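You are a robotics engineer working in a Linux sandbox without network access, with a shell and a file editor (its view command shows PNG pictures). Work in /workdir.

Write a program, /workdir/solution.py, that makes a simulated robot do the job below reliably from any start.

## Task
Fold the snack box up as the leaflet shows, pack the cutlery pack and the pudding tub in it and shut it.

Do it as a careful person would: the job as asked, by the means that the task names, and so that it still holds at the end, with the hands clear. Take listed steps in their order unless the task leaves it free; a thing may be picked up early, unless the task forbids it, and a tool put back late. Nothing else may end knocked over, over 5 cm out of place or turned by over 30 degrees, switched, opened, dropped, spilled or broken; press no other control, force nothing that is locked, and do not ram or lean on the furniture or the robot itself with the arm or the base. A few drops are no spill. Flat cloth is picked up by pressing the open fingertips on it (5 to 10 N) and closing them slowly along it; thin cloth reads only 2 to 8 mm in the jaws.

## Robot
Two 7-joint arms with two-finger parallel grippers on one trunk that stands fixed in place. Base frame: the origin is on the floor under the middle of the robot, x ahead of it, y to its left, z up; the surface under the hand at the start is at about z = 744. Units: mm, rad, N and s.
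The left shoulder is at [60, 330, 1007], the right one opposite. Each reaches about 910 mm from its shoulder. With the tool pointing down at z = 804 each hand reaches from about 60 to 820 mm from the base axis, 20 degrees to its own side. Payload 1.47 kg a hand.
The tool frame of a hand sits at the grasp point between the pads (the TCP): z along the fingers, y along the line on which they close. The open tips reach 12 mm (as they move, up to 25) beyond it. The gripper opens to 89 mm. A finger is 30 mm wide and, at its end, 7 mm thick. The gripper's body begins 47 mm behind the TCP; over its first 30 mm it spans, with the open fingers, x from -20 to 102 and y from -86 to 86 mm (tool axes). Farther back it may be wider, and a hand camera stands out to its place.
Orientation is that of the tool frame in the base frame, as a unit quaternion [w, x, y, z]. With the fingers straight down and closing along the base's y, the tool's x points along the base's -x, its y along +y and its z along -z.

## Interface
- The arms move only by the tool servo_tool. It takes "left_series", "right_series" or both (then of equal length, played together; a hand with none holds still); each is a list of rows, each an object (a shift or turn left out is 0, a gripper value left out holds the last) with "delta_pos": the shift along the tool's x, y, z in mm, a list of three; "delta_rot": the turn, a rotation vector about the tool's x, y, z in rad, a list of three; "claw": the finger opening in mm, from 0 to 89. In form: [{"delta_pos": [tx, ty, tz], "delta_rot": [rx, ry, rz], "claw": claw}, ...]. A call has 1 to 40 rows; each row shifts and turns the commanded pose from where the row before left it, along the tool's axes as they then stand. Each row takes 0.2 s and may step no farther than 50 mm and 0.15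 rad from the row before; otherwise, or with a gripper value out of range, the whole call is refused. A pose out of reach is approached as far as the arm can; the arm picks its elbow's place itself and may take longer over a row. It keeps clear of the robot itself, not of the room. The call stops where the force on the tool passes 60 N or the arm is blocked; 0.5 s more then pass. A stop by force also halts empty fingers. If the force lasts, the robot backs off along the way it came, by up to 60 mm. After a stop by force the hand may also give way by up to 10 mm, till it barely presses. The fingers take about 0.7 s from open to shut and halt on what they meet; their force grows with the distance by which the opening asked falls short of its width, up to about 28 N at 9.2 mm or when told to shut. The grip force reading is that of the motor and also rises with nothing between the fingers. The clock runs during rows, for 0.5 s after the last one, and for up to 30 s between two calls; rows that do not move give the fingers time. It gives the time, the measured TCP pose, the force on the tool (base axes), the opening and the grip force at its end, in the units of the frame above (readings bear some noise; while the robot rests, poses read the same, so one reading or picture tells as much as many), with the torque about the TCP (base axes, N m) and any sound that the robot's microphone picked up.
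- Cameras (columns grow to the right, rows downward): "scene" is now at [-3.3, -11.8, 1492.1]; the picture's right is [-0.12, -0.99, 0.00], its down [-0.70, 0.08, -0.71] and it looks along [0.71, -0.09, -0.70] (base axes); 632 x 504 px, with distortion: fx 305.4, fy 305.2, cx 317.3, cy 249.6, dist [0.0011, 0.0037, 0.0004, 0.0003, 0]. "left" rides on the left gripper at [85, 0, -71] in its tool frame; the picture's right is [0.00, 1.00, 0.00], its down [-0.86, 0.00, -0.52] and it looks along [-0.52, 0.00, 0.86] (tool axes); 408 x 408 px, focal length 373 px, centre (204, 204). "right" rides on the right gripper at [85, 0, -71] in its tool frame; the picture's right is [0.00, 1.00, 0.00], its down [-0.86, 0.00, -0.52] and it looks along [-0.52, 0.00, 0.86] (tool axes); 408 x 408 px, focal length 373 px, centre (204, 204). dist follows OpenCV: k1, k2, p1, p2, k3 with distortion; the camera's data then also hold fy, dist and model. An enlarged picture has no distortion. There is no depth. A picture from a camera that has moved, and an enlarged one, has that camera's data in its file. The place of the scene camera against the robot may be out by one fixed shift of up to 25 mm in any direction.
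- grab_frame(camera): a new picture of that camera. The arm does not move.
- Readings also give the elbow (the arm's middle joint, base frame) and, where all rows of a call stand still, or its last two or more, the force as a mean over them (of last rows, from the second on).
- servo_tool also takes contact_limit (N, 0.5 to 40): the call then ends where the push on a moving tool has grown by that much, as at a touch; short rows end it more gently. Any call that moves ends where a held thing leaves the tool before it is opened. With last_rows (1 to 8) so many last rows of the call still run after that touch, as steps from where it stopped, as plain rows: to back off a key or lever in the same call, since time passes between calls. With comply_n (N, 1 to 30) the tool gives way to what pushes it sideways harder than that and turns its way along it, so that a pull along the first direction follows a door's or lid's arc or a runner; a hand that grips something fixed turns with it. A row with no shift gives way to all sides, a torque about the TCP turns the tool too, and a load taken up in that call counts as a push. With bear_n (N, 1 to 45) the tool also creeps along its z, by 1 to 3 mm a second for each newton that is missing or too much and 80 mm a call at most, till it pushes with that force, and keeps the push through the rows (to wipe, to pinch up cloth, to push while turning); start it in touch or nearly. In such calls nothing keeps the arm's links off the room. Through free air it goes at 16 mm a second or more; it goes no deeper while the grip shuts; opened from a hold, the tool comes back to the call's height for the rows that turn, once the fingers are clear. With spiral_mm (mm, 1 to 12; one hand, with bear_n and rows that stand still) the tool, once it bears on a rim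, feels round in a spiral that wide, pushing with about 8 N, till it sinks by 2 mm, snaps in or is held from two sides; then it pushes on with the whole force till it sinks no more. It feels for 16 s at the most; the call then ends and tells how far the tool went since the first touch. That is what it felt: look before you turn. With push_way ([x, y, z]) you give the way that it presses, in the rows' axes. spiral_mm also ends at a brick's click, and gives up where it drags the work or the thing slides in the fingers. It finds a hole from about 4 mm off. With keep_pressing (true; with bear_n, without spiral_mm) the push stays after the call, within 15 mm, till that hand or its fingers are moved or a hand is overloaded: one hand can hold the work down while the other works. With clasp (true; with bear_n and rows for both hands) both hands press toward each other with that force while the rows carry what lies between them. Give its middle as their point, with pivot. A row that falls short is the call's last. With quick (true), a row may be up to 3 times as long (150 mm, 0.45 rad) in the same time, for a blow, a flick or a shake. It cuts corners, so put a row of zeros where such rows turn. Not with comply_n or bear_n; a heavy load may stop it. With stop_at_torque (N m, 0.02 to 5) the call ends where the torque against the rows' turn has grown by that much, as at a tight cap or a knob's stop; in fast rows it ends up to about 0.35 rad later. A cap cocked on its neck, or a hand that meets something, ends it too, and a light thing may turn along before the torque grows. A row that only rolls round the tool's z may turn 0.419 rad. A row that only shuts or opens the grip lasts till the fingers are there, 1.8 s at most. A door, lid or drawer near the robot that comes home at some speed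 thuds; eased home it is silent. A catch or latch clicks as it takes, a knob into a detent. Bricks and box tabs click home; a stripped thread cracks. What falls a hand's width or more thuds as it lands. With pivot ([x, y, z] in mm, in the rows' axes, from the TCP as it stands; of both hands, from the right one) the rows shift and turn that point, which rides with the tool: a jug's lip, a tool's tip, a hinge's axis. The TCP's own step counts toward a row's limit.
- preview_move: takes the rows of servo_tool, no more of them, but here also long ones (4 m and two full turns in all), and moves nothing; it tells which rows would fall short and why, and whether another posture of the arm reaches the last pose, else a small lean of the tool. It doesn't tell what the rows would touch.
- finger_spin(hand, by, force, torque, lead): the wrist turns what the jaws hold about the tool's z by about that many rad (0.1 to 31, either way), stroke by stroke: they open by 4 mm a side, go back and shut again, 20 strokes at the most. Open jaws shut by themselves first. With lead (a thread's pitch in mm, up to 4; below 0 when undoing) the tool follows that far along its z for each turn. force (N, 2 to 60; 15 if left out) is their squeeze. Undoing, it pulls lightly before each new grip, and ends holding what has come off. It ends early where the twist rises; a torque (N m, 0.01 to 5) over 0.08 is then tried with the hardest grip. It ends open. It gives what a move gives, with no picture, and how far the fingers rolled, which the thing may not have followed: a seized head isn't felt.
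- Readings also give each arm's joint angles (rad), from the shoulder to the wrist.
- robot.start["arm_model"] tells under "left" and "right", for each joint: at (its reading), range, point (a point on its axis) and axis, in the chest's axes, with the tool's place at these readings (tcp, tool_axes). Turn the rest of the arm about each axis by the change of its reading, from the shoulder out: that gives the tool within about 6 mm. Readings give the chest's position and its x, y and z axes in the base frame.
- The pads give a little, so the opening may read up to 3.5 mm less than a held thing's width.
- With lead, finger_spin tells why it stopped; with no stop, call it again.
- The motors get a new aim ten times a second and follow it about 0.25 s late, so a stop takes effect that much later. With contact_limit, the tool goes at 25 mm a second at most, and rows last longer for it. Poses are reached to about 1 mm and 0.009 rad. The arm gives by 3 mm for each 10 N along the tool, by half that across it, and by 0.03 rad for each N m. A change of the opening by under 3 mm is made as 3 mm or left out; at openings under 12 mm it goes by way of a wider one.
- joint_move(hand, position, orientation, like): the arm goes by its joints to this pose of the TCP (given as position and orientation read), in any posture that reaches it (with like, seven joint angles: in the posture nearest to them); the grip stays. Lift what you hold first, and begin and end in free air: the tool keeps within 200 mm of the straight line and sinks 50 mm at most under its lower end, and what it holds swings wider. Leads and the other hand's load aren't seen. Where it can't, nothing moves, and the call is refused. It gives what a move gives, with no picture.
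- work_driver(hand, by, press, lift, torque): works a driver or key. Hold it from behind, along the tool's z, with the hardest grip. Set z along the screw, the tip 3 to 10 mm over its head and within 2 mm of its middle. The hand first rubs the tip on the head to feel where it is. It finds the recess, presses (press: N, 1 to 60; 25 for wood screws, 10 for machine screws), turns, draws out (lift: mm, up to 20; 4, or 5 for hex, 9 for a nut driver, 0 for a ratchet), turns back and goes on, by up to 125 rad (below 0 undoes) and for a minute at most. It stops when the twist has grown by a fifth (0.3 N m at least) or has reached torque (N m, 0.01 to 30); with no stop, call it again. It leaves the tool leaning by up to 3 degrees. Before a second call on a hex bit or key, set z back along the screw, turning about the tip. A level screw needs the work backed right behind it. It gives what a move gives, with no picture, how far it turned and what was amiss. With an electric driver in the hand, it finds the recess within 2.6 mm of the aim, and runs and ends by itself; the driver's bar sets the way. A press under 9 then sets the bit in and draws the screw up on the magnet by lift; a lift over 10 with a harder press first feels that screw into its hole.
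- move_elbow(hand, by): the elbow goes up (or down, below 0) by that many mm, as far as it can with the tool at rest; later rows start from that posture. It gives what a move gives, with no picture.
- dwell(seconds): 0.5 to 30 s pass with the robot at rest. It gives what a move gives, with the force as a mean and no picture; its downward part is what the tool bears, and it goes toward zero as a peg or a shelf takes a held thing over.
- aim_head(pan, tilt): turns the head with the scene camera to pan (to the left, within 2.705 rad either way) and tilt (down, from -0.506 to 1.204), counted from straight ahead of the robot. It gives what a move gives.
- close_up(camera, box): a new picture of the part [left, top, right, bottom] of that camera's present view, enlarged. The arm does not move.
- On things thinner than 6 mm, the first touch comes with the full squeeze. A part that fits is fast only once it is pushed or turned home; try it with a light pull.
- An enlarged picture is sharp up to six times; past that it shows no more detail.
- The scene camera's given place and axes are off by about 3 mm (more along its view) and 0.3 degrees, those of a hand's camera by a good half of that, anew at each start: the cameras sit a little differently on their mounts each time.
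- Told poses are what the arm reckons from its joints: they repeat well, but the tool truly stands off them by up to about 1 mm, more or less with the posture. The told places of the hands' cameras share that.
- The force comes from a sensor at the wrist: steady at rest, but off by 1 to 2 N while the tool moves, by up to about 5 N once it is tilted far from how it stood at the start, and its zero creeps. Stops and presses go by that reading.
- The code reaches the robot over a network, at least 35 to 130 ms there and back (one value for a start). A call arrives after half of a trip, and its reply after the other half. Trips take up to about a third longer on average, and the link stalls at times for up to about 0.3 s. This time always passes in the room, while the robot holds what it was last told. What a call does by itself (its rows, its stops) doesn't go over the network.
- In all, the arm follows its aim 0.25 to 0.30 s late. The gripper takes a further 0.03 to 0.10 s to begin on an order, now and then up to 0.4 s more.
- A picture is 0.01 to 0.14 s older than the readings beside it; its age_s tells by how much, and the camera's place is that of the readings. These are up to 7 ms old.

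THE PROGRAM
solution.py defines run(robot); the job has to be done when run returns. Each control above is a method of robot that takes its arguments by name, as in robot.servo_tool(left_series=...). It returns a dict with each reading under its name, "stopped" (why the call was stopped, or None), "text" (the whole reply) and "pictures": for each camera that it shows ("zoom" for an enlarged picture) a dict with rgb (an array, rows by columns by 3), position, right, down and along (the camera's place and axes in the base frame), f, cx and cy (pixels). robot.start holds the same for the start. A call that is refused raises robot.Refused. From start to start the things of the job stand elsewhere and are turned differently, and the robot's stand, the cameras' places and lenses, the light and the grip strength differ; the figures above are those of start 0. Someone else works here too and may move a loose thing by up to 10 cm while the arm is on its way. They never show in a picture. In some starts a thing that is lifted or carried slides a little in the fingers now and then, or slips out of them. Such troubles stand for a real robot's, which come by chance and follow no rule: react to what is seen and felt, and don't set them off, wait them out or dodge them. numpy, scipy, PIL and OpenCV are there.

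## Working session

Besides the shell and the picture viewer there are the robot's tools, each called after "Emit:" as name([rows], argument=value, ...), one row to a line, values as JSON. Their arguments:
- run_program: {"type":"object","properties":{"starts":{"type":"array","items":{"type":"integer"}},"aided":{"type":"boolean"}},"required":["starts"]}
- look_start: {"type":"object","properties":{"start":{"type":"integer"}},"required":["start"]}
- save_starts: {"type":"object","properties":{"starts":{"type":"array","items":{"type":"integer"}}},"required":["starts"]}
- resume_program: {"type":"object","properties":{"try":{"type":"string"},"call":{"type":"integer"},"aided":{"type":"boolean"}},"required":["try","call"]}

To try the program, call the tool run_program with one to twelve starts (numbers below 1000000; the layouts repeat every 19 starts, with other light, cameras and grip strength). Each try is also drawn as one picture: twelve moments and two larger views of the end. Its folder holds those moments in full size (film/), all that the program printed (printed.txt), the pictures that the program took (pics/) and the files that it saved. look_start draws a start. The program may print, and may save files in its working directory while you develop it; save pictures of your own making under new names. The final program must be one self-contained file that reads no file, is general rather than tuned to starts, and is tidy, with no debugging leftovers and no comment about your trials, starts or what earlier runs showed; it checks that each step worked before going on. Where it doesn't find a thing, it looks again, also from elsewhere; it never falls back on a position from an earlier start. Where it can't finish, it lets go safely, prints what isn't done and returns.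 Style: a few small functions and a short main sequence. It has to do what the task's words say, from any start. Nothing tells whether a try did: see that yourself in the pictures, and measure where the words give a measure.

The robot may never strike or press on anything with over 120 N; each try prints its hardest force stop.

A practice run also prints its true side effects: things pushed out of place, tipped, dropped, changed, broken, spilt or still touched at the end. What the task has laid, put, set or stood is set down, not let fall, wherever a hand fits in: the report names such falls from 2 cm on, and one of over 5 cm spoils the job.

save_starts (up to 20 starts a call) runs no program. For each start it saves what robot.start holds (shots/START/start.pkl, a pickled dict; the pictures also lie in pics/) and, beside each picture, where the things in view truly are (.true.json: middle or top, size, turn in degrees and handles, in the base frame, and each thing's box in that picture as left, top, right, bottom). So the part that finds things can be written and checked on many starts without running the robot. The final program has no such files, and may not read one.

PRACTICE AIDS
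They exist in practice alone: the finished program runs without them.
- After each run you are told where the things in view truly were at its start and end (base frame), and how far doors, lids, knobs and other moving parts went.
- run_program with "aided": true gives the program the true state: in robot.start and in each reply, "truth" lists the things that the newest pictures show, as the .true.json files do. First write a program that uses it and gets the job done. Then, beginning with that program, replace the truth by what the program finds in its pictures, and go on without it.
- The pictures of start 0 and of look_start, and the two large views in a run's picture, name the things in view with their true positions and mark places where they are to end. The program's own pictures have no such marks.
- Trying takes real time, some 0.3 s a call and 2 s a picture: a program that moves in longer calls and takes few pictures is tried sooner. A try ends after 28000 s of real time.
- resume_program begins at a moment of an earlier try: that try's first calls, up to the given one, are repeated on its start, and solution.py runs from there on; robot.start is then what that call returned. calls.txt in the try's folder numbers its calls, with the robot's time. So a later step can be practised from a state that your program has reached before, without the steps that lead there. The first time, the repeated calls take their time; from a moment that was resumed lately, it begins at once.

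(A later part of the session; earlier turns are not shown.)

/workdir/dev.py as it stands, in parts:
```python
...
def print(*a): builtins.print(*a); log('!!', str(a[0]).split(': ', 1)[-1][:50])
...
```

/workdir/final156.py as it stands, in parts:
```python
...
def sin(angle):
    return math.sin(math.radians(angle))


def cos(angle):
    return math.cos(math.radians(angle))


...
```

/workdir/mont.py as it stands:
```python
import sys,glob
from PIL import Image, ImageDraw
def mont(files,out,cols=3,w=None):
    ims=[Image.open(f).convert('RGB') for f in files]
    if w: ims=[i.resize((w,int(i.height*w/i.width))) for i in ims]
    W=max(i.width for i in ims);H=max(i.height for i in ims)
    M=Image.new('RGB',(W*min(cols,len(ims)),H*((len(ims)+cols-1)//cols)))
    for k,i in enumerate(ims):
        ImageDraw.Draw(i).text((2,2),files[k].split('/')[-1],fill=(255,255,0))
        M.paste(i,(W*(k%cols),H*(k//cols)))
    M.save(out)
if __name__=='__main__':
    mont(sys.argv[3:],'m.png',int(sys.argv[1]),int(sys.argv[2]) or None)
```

View /workdir/runs/156_start253/film.png

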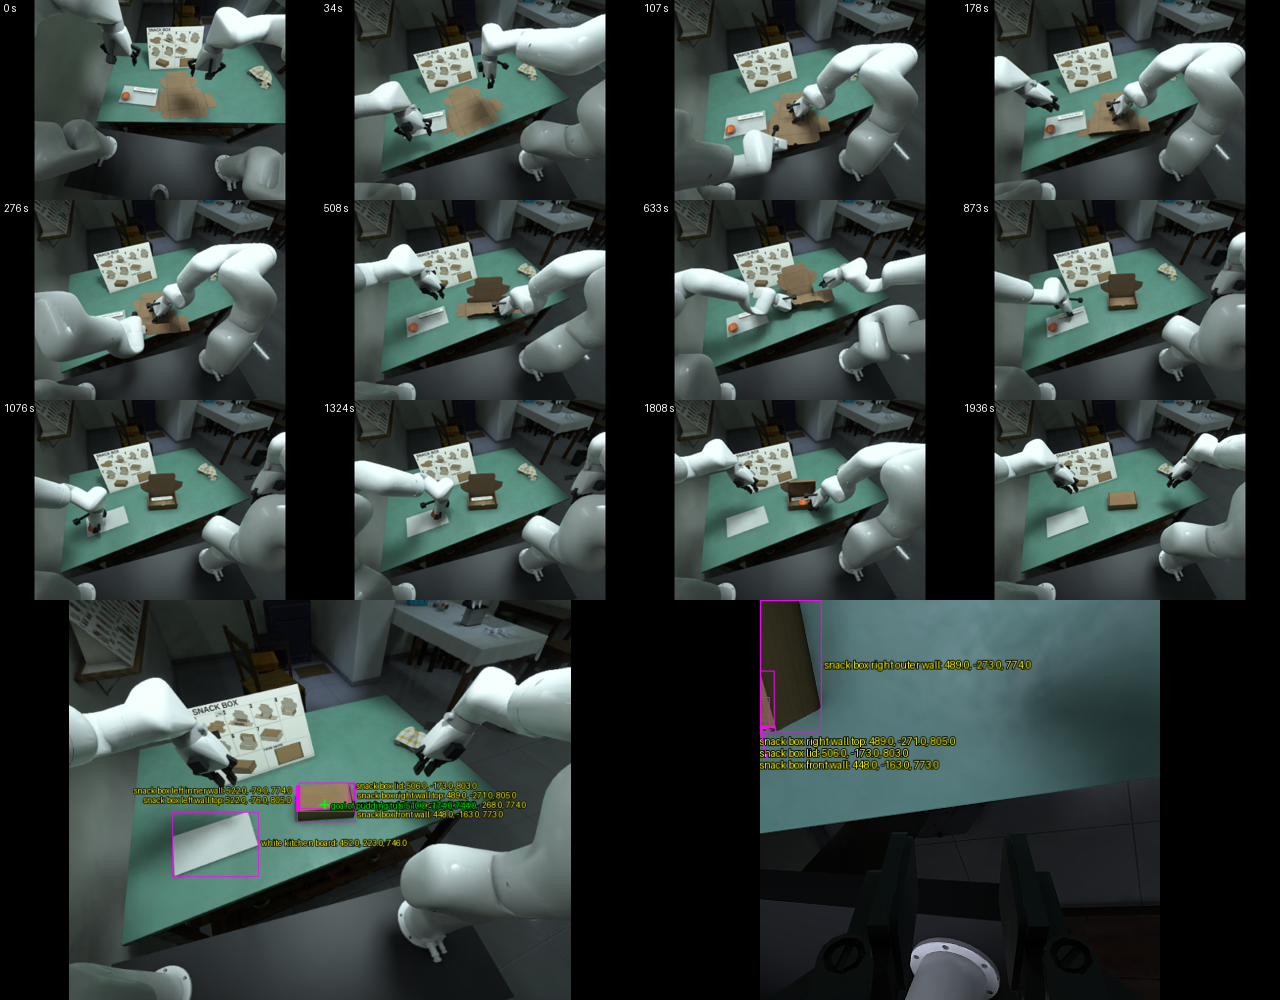

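View /workdir/runs/156_start248/film.png

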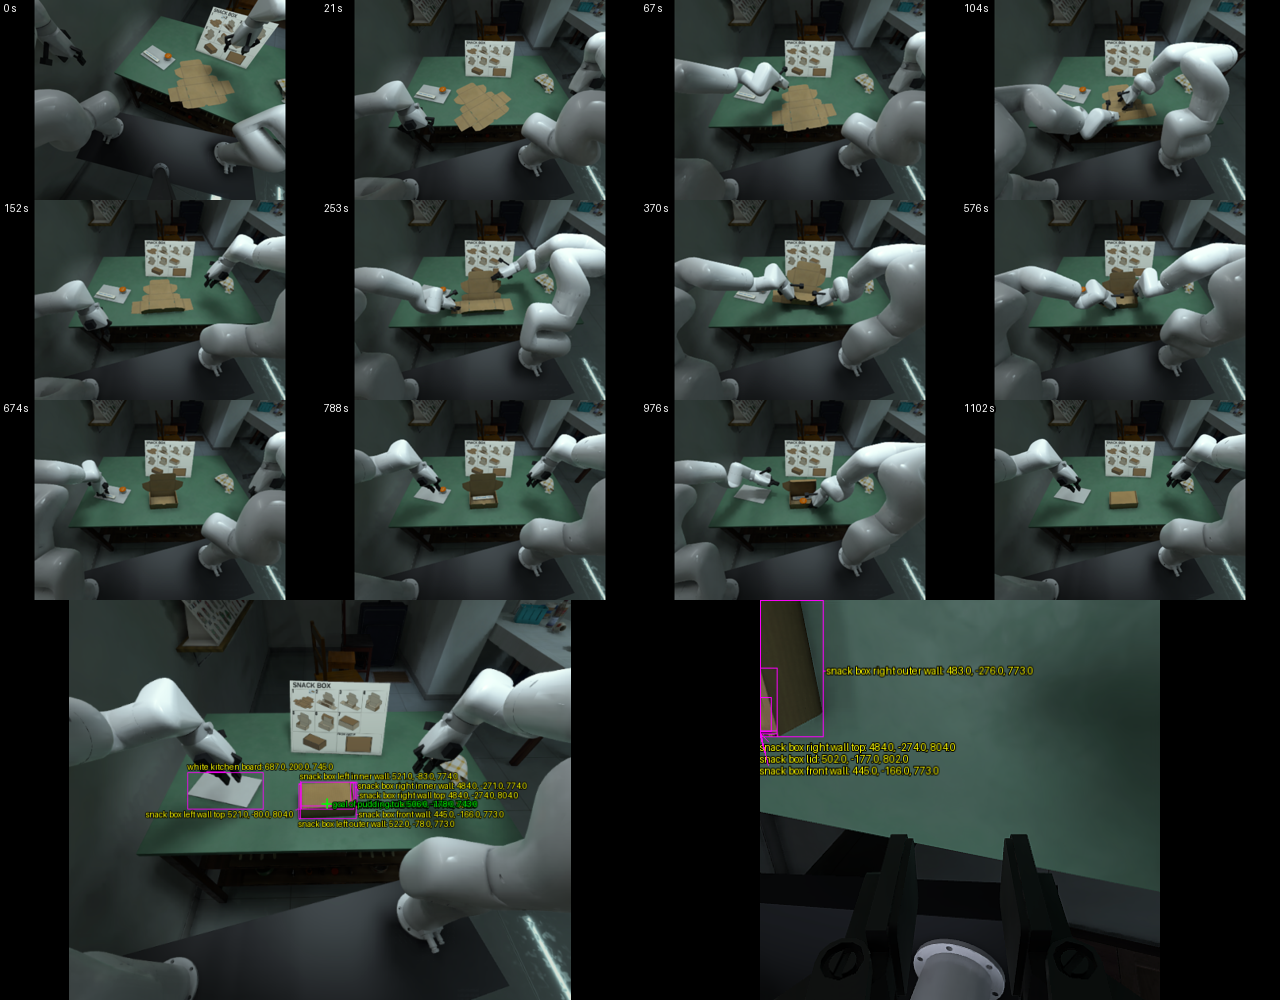

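```bash
cd /workdir && cat src/g_packing.py && ls runs/156_start253 && wc -l runs/156_start253/calls.txt
```

```text
# ---------------------------------------------------------------- packing

Thing = namedtuple("Thing", "name mark mark_size mark_gaps height width berth way_in way_out")
PACK = Thing("cutlery pack", blue_lettering, (8, 121), 16, 17, 32, berth=((0, -11, 10), 0),
             way_in=((-15, 95), (0, 65), (0, 0)), way_out=((0, 60), (-15, 110)))
TUB = Thing("pudding tub", orange_lid, (55, 55), 2, 36, 54, berth=((0, -4, 14), -90),
            way_in=((-20, 105), (-12, 80), (-12, 13), (-5, 2), (3, 2), (0, 0)), way_out=((-13, 50), (-43, 120)))
BOARD, TUB_PITCH = 8, 28
TRAY_HOLD = tip_at((97, -15, WALL + CARD), 7, 25, camera=0, spot=(-15, 0))


def search_table(arms, eyes, thing):
    """Goes over the table in enlarged pictures, again with the hands elsewhere if they hide the thing."""
    for raised in (False, True):
        for side in SIDES:
            high = arms.to_base(side, shifted(arms.parking(side), u=-100, v=-30, z=120))
            arms.take_posture(side, high if raised else ASIDE[side])
        for u, v in itertools.product((-350, -550, -150, 300), (130, -70, 330)):
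            found = eyes.spot(thing, arms.frame[0] + arms.frame[1] @ vec(u, v, 0), 190, BOARD + thing.height)
            if found:
                return found
    raise Setback(f"the {thing.name} is not in view")


def grip_on(arms, side, thing, top, direction):
    """The pose of the open jaws low down and across a thing, and how far the hand leans along the thing."""
    to_shoulder = (SHOULDER[side] - top)[:2]
    distance, box_distance = np.linalg.norm(to_shoulder), np.linalg.norm((SHOULDER[side] - arms.frame[0])[:2])
    if thing is TUB:
        pitch, roll, point, skew = TUB_PITCH, 0, top - vec(4, 0, 24), -120 * side * (distance < 500)
    else:
        lean, skew = lean_to_reach(distance), wrap(direction - bearing(to_shoulder), 180)
        pitch, roll = max(lean * cos(skew), lean_to_reach(box_distance)), lean * sin(skew)
        point = top - Z * min(11.5, 15 - 20 * abs(sin(roll)) - 12 * sin(pitch))
    pose = turned(tip_at(point, pitch, roll, claw=thing.width), top, Z, bearing(to_shoulder) + skew)
    return arms.to_box(side, shifted(pose, claw=thing.width + 32)), pitch


def berth_of(thing, pitch):
    point, heading = thing.berth
    return turned(tip_at(point, pitch, claw=thing.width), point, Z, heading)


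def squeeze(arms, side):
    """The grip force, as a mean of four readings."""
    forces = []
    for _ in range(4):
        arms.wait(0.5)
        forces.append(arms.reading(side, "grasp_force"))
    return np.mean(forces)


def grip_lasts(arms, side):
    """Tells whether the jaws still bear on a thing during a short trial lift."""
    pose = arms.to_box(side, arms.aim[side])
    arms.move(side, shifted(pose, z=6), step=3)
    force = squeeze(arms, side)
    arms.move(side, pose, step=3)
    return force > 0.5


def grip_lightly(arms, side, thing):
    """Shuts the jaws again and again, by a hair more once they touch: a millimetre more would crush the thing."""
    pose, claw, forces = arms.aim[side], thing.width + 1.6, []
    arms.grip(side, claw + 10)
    while claw > thing.width - 7:
        arms.play({side: [shifted(pose, claw=opening) for opening in (claw + 4.5, claw)]})
        forces.append(squeeze(arms, side))
        if forces[-1] > 0.95 + 0.15 * arms.slips and grip_lasts(arms, side):
            return
        claw -= 0.035 if max(forces[-4:]) > 0.25 else 0.2
    raise Setback(f"the {thing.name} is not in the jaws")


def beside_box(pose):
    return shifted(pose, u=max(0, 290 - pose.p[0]))


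def look_down(arms, eyes, side, thing, found, height):
    """Measures a thing with the hand's camera from that high over it; None if it is not there."""
    grip, _ = grip_on(arms, side, thing, *found)
    arms.approach(side, shifted(grip, z=height))
    return find_mark(eyes.picture(NAME[side]), eyes.palette, thing, found[0][2])


def home_in(arms, eyes, side, thing, found):
    """Measures a thing from above, and once more if it no longer lies there when the hand has come down."""
    found = look_down(arms, eyes, side, thing, found, 170)
    require(found, f"the {thing.name} is not under the hand")
    close = look_down(arms, eyes, side, thing, found, 48)
    if not close or np.linalg.norm(close[0] - found[0]) > 6:
        found = look_down(arms, eyes, side, thing, found, 170)
        require(found, f"the {thing.name} has gone from under the hand")
    return found


def pick_up(arms, eyes, thing):
    """Finds a thing and grips it; gives the hand and its lean."""
    found = search_table(arms, eyes, thing)
    side = RIGHT if (found[0] - arms.frame[0]) @ arms.frame[1][:, 0] > 0 else LEFT
    grip, pitch = grip_on(arms, side, thing, *found)
    arms.take_posture(-side, ASIDE[-side])
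    arms.park(side, tuck=min(35, 2 * pitch) if thing is PACK else 0)
    arms.move(side, beside_box(shifted(grip, z=170)))
    grip, pitch = grip_on(arms, side, thing, *home_in(arms, eyes, side, thing, found))
    arms.approach(side, shifted(grip, z=48), shifted(grip, z=thing.height + 8))
    if arms.feel_way(side, grip):
        require(arms.pose(side).p[2] < grip.p[2] + 4, f"a finger landed on the {thing.name}")
        arms.move(side, shifted(arms.pose(side), z=3, claw=grip.claw))
    grip_lightly(arms, side, thing)
    return side, pitch


def place_in_box(arms, eyes, thing):
    """Where a thing lies in the tray (u, v), or None."""
    found = eyes.spot(thing, arms.frame[0], 130, CARD + thing.height)
    if found:
        u, v, _ = (found[0] - arms.frame[0]) @ arms.frame[1]
        if abs(u) < 85 and abs(v) < 52:
            return u, v
    return None


def carry_in(arms, eyes, side, thing, berth):
    way_in = [shifted(berth, v=v, z=z) for v, z in thing.way_in]
    lifted = shifted(arms.pose(side), z=45, claw=berth.claw)
    arms.move(side, lifted, step=15)
    arms.move(side, beside_box(lifted), shifted(berth, u=270, v=-50, z=45), step=20)
    eyes.look()
    require(squeeze(arms, side) > 0.2, f"the {thing.name} slipped out")
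    arms.move(side, shifted(way_in[0], u=200, v=-20), way_in[0], step=20)
    arms.feel_way(side, *way_in[1:])
    require(arms.pose(side).p[2] < berth.p[2] + 8, f"the {thing.name} is caught on the way in")


def put_back(arms, side, grip):
    clear, lifted = shifted(arms.pose(side), z=110 - arms.pose(side).p[2], claw=grip.claw), shifted(grip, z=45)
    arms.move(side, clear, beside_box(clear), beside_box(lifted), lifted, step=20)
    arms.feel_way(side, grip)


def pack(arms, eyes, thing):
    """Sets a thing down in the tray, or back where it lay if it does not go in."""
    if place_in_box(arms, eyes, thing):
        return
    side, pitch = pick_up(arms, eyes, thing)
    grip, free = arms.aim[side], thing.width * 1.27
    berth = shifted(berth_of(thing, pitch), claw=grip.claw)
    try:
        carry_in(arms, eyes, side, thing, berth)
    except Setback:
        if squeeze(arms, side) > 0.2:
            put_back(arms, side, arms.to_box(side, grip))
        else:
            arms.slips += 1
        raise
    arms.grip(side, free)
    way_out = [shifted(berth, v=v, z=z, claw=free) for v, z in thing.way_out]
    arms.move(side, *way_out, shifted(berth, u=225, v=-70, z=150, claw=free), step=25)
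    arms.rest(side)
    arms.park(-side)
    eyes.look()
    require(place_in_box(arms, eyes, thing), f"the {thing.name} is not seen in the box")


def make_room(arms, eyes):
    """Pushes the cutlery pack to the back wall, so that the tub fits in front of it."""
    path = [tip_at((8, v, 11), 12, lean, camera=0, spot=(15, 0)) for v, lean in ((-41, -3), (-10, 0), (14, 11))]
    arms.press(LEFT, TRAY_HOLD, 8)
    arms.approach(RIGHT, shifted(path[0], u=200, z=130), shifted(path[0], z=110), shifted(path[0], z=60))
    arms.feel_way(RIGHT, path[0])
    require(arms.pose(RIGHT).p[2] < path[0].p[2] + 4, "there is no gap in front of the cutlery pack")
    arms.feel_way(RIGHT, *path[1:])
    arms.park(RIGHT, path[1], shifted(path[1], z=110), shifted(path[0], u=200, z=130))
    arms.lift_off(LEFT)
    eyes.look()
    place = place_in_box(arms, eyes, PACK)
    require(place and place[1] > 28, "the cutlery pack is not at the back")
calls.txt
film
film.png
pics
printed.txt
solution.py
1281 runs/156_start253/calls.txt
```

```bash
cd /workdir && python3 - <<'E'
import numpy as np
# start: box xyz, turn, pack xyz, tub xyz  (end-of-run truth from the reply)
D={248:((502,-177,742),-101,(536,-186,751),(491,-174,761)),
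249:((515,-173,749),-98,(551,-178,758),(507,-174,768)),
250:((497,-203,734),-98,(532,-209,744),(487,-202,753)),
251:((514,-203,735),-98,(550,-207,744),(507,-203,754)),
252:((560,-246,751),-93,(595,-247,760),(551,-246,770)),
253:((506,-173,743),-100,(541,-180,752),(490,-173,762)),
254:((504,-268,737),-99,(543,-282,746),(497,-266,756)),
255:((563,-163,740),-94,(597,-166,749),(554,-161,759)),
256:((510,-174,742),-99,(545,-180,752),(502,-172,761)),
257:((457,-194,739),-95,(493,-192,749),(446,-191,758))}
for s,(b,a,p,t) in D.items():
    a=np.radians(a);R=np.array([[np.cos(a),-np.sin(a),0],[np.sin(a),np.cos(a),0],[0,0,1]])
    print(s,'pack',((np.array(p)-b)@R).round(),'tub',((np.array(t)-b)@R).round())
E
sed -n '600,606p' runs/156_start253/calls.txt | cut -c1-220; ls runs/156_start253/pics | grep png | tail -70 | tr '\n' ' '
```

```text
248 pack [ 2. 35.  9.] tub [ -1. -11.  19.]
249 pack [-0. 36.  9.] tub [ 2. -8. 19.]
250 pack [ 1. 35. 10.] tub [  0. -10.  19.]
251 pack [-1. 36.  9.] tub [ 1. -7. 19.]
252 pack [-1. 35.  9.] tub [ 0. -9. 19.]
253 pack [ 1. 36.  9.] tub [  3. -16.  19.]
254 pack [ 8. 41.  9.] tub [-1. -7. 19.]
255 pack [ 1. 34.  9.] tub [-1. -9. 19.]
256 pack [ 0. 36. 10.] tub [-1. -8. 19.]
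257 pack [-5. 36. 10.] tub [ -2. -11.  19.]
600 1031.8 s dwell
601 1032.8 s dwell
602 1033.9 s dwell
603 1035.3 s servo_tool
604 1036.3 s dwell
605 1037.4 s dwell
606 1038.4 s dwell
219_zoom.png 220_zoom.png 221_zoom.png 224_zoom.png 228_zoom.png 229_zoom.png 230_zoom.png 231_zoom.png 232_zoom.png 233_zoom.png 234_zoom.png 235_zoom.png 236_zoom.png 237_zoom.png 238_zoom.png 239_zoom.png 242_zoom.png 259_zoom.png 266_zoom.png 268_right.png 270_right.png 272_zoom.png 276_zoom.png 296_zoom.png 312_zoom.png 329_zoom.png 340_zoom.png 366_zoom.png 391_zoom.png 402_zoom.png 428_zoom.png 457_zoom.png 458_zoom.png 461_zoom.png 467_left.png 469_left.png 558_zoom.png 571_zoom.png 572_zoom.png 588_zoom.png 589_zoom.png 590_zoom.png 593_zoom.png 594_zoom.png 595_zoom.png 596_zoom.png 597_zoom.png 598_zoom.png 599_zoom.png 600_zoom.png 601_zoom.png 602_zoom.png 603_zoom.png 604_zoom.png 607_zoom.png 608_zoom.png 614_left.png 616_left.png 757_zoom.png 776_zoom.png 777_zoom.png 780_zoom.png 786_left.png 788_left.png 933_zoom.png 952_zoom.png 953_zoom.png 956_zoom.png 962_left.png 964_left.png 
```

```bash
cd /workdir && P=runs/156_start253/pics && ls $P | grep png | grep "^1[0-9][0-9][0-9]" | tr '\n' ' '; python3 mont.py 4 330 $P/614_left.png $P/757_zoom.png $P/780_zoom.png $P/786_left.png $P/933_zoom.png $P/956_zoom.png $P/962_left.png $(ls $P/1[0-9][0-9][0-9]_left.png | head -1)
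```

```text
1068_zoom.png 1087_zoom.png 1088_zoom.png 1091_zoom.png 1097_left.png 1099_left.png 1243_zoom.png 1256_zoom.png 1257_zoom.png 1273_zoom.png 1286_zoom.png 1300_zoom.png 1301_zoom.png 1344_right.png 
```

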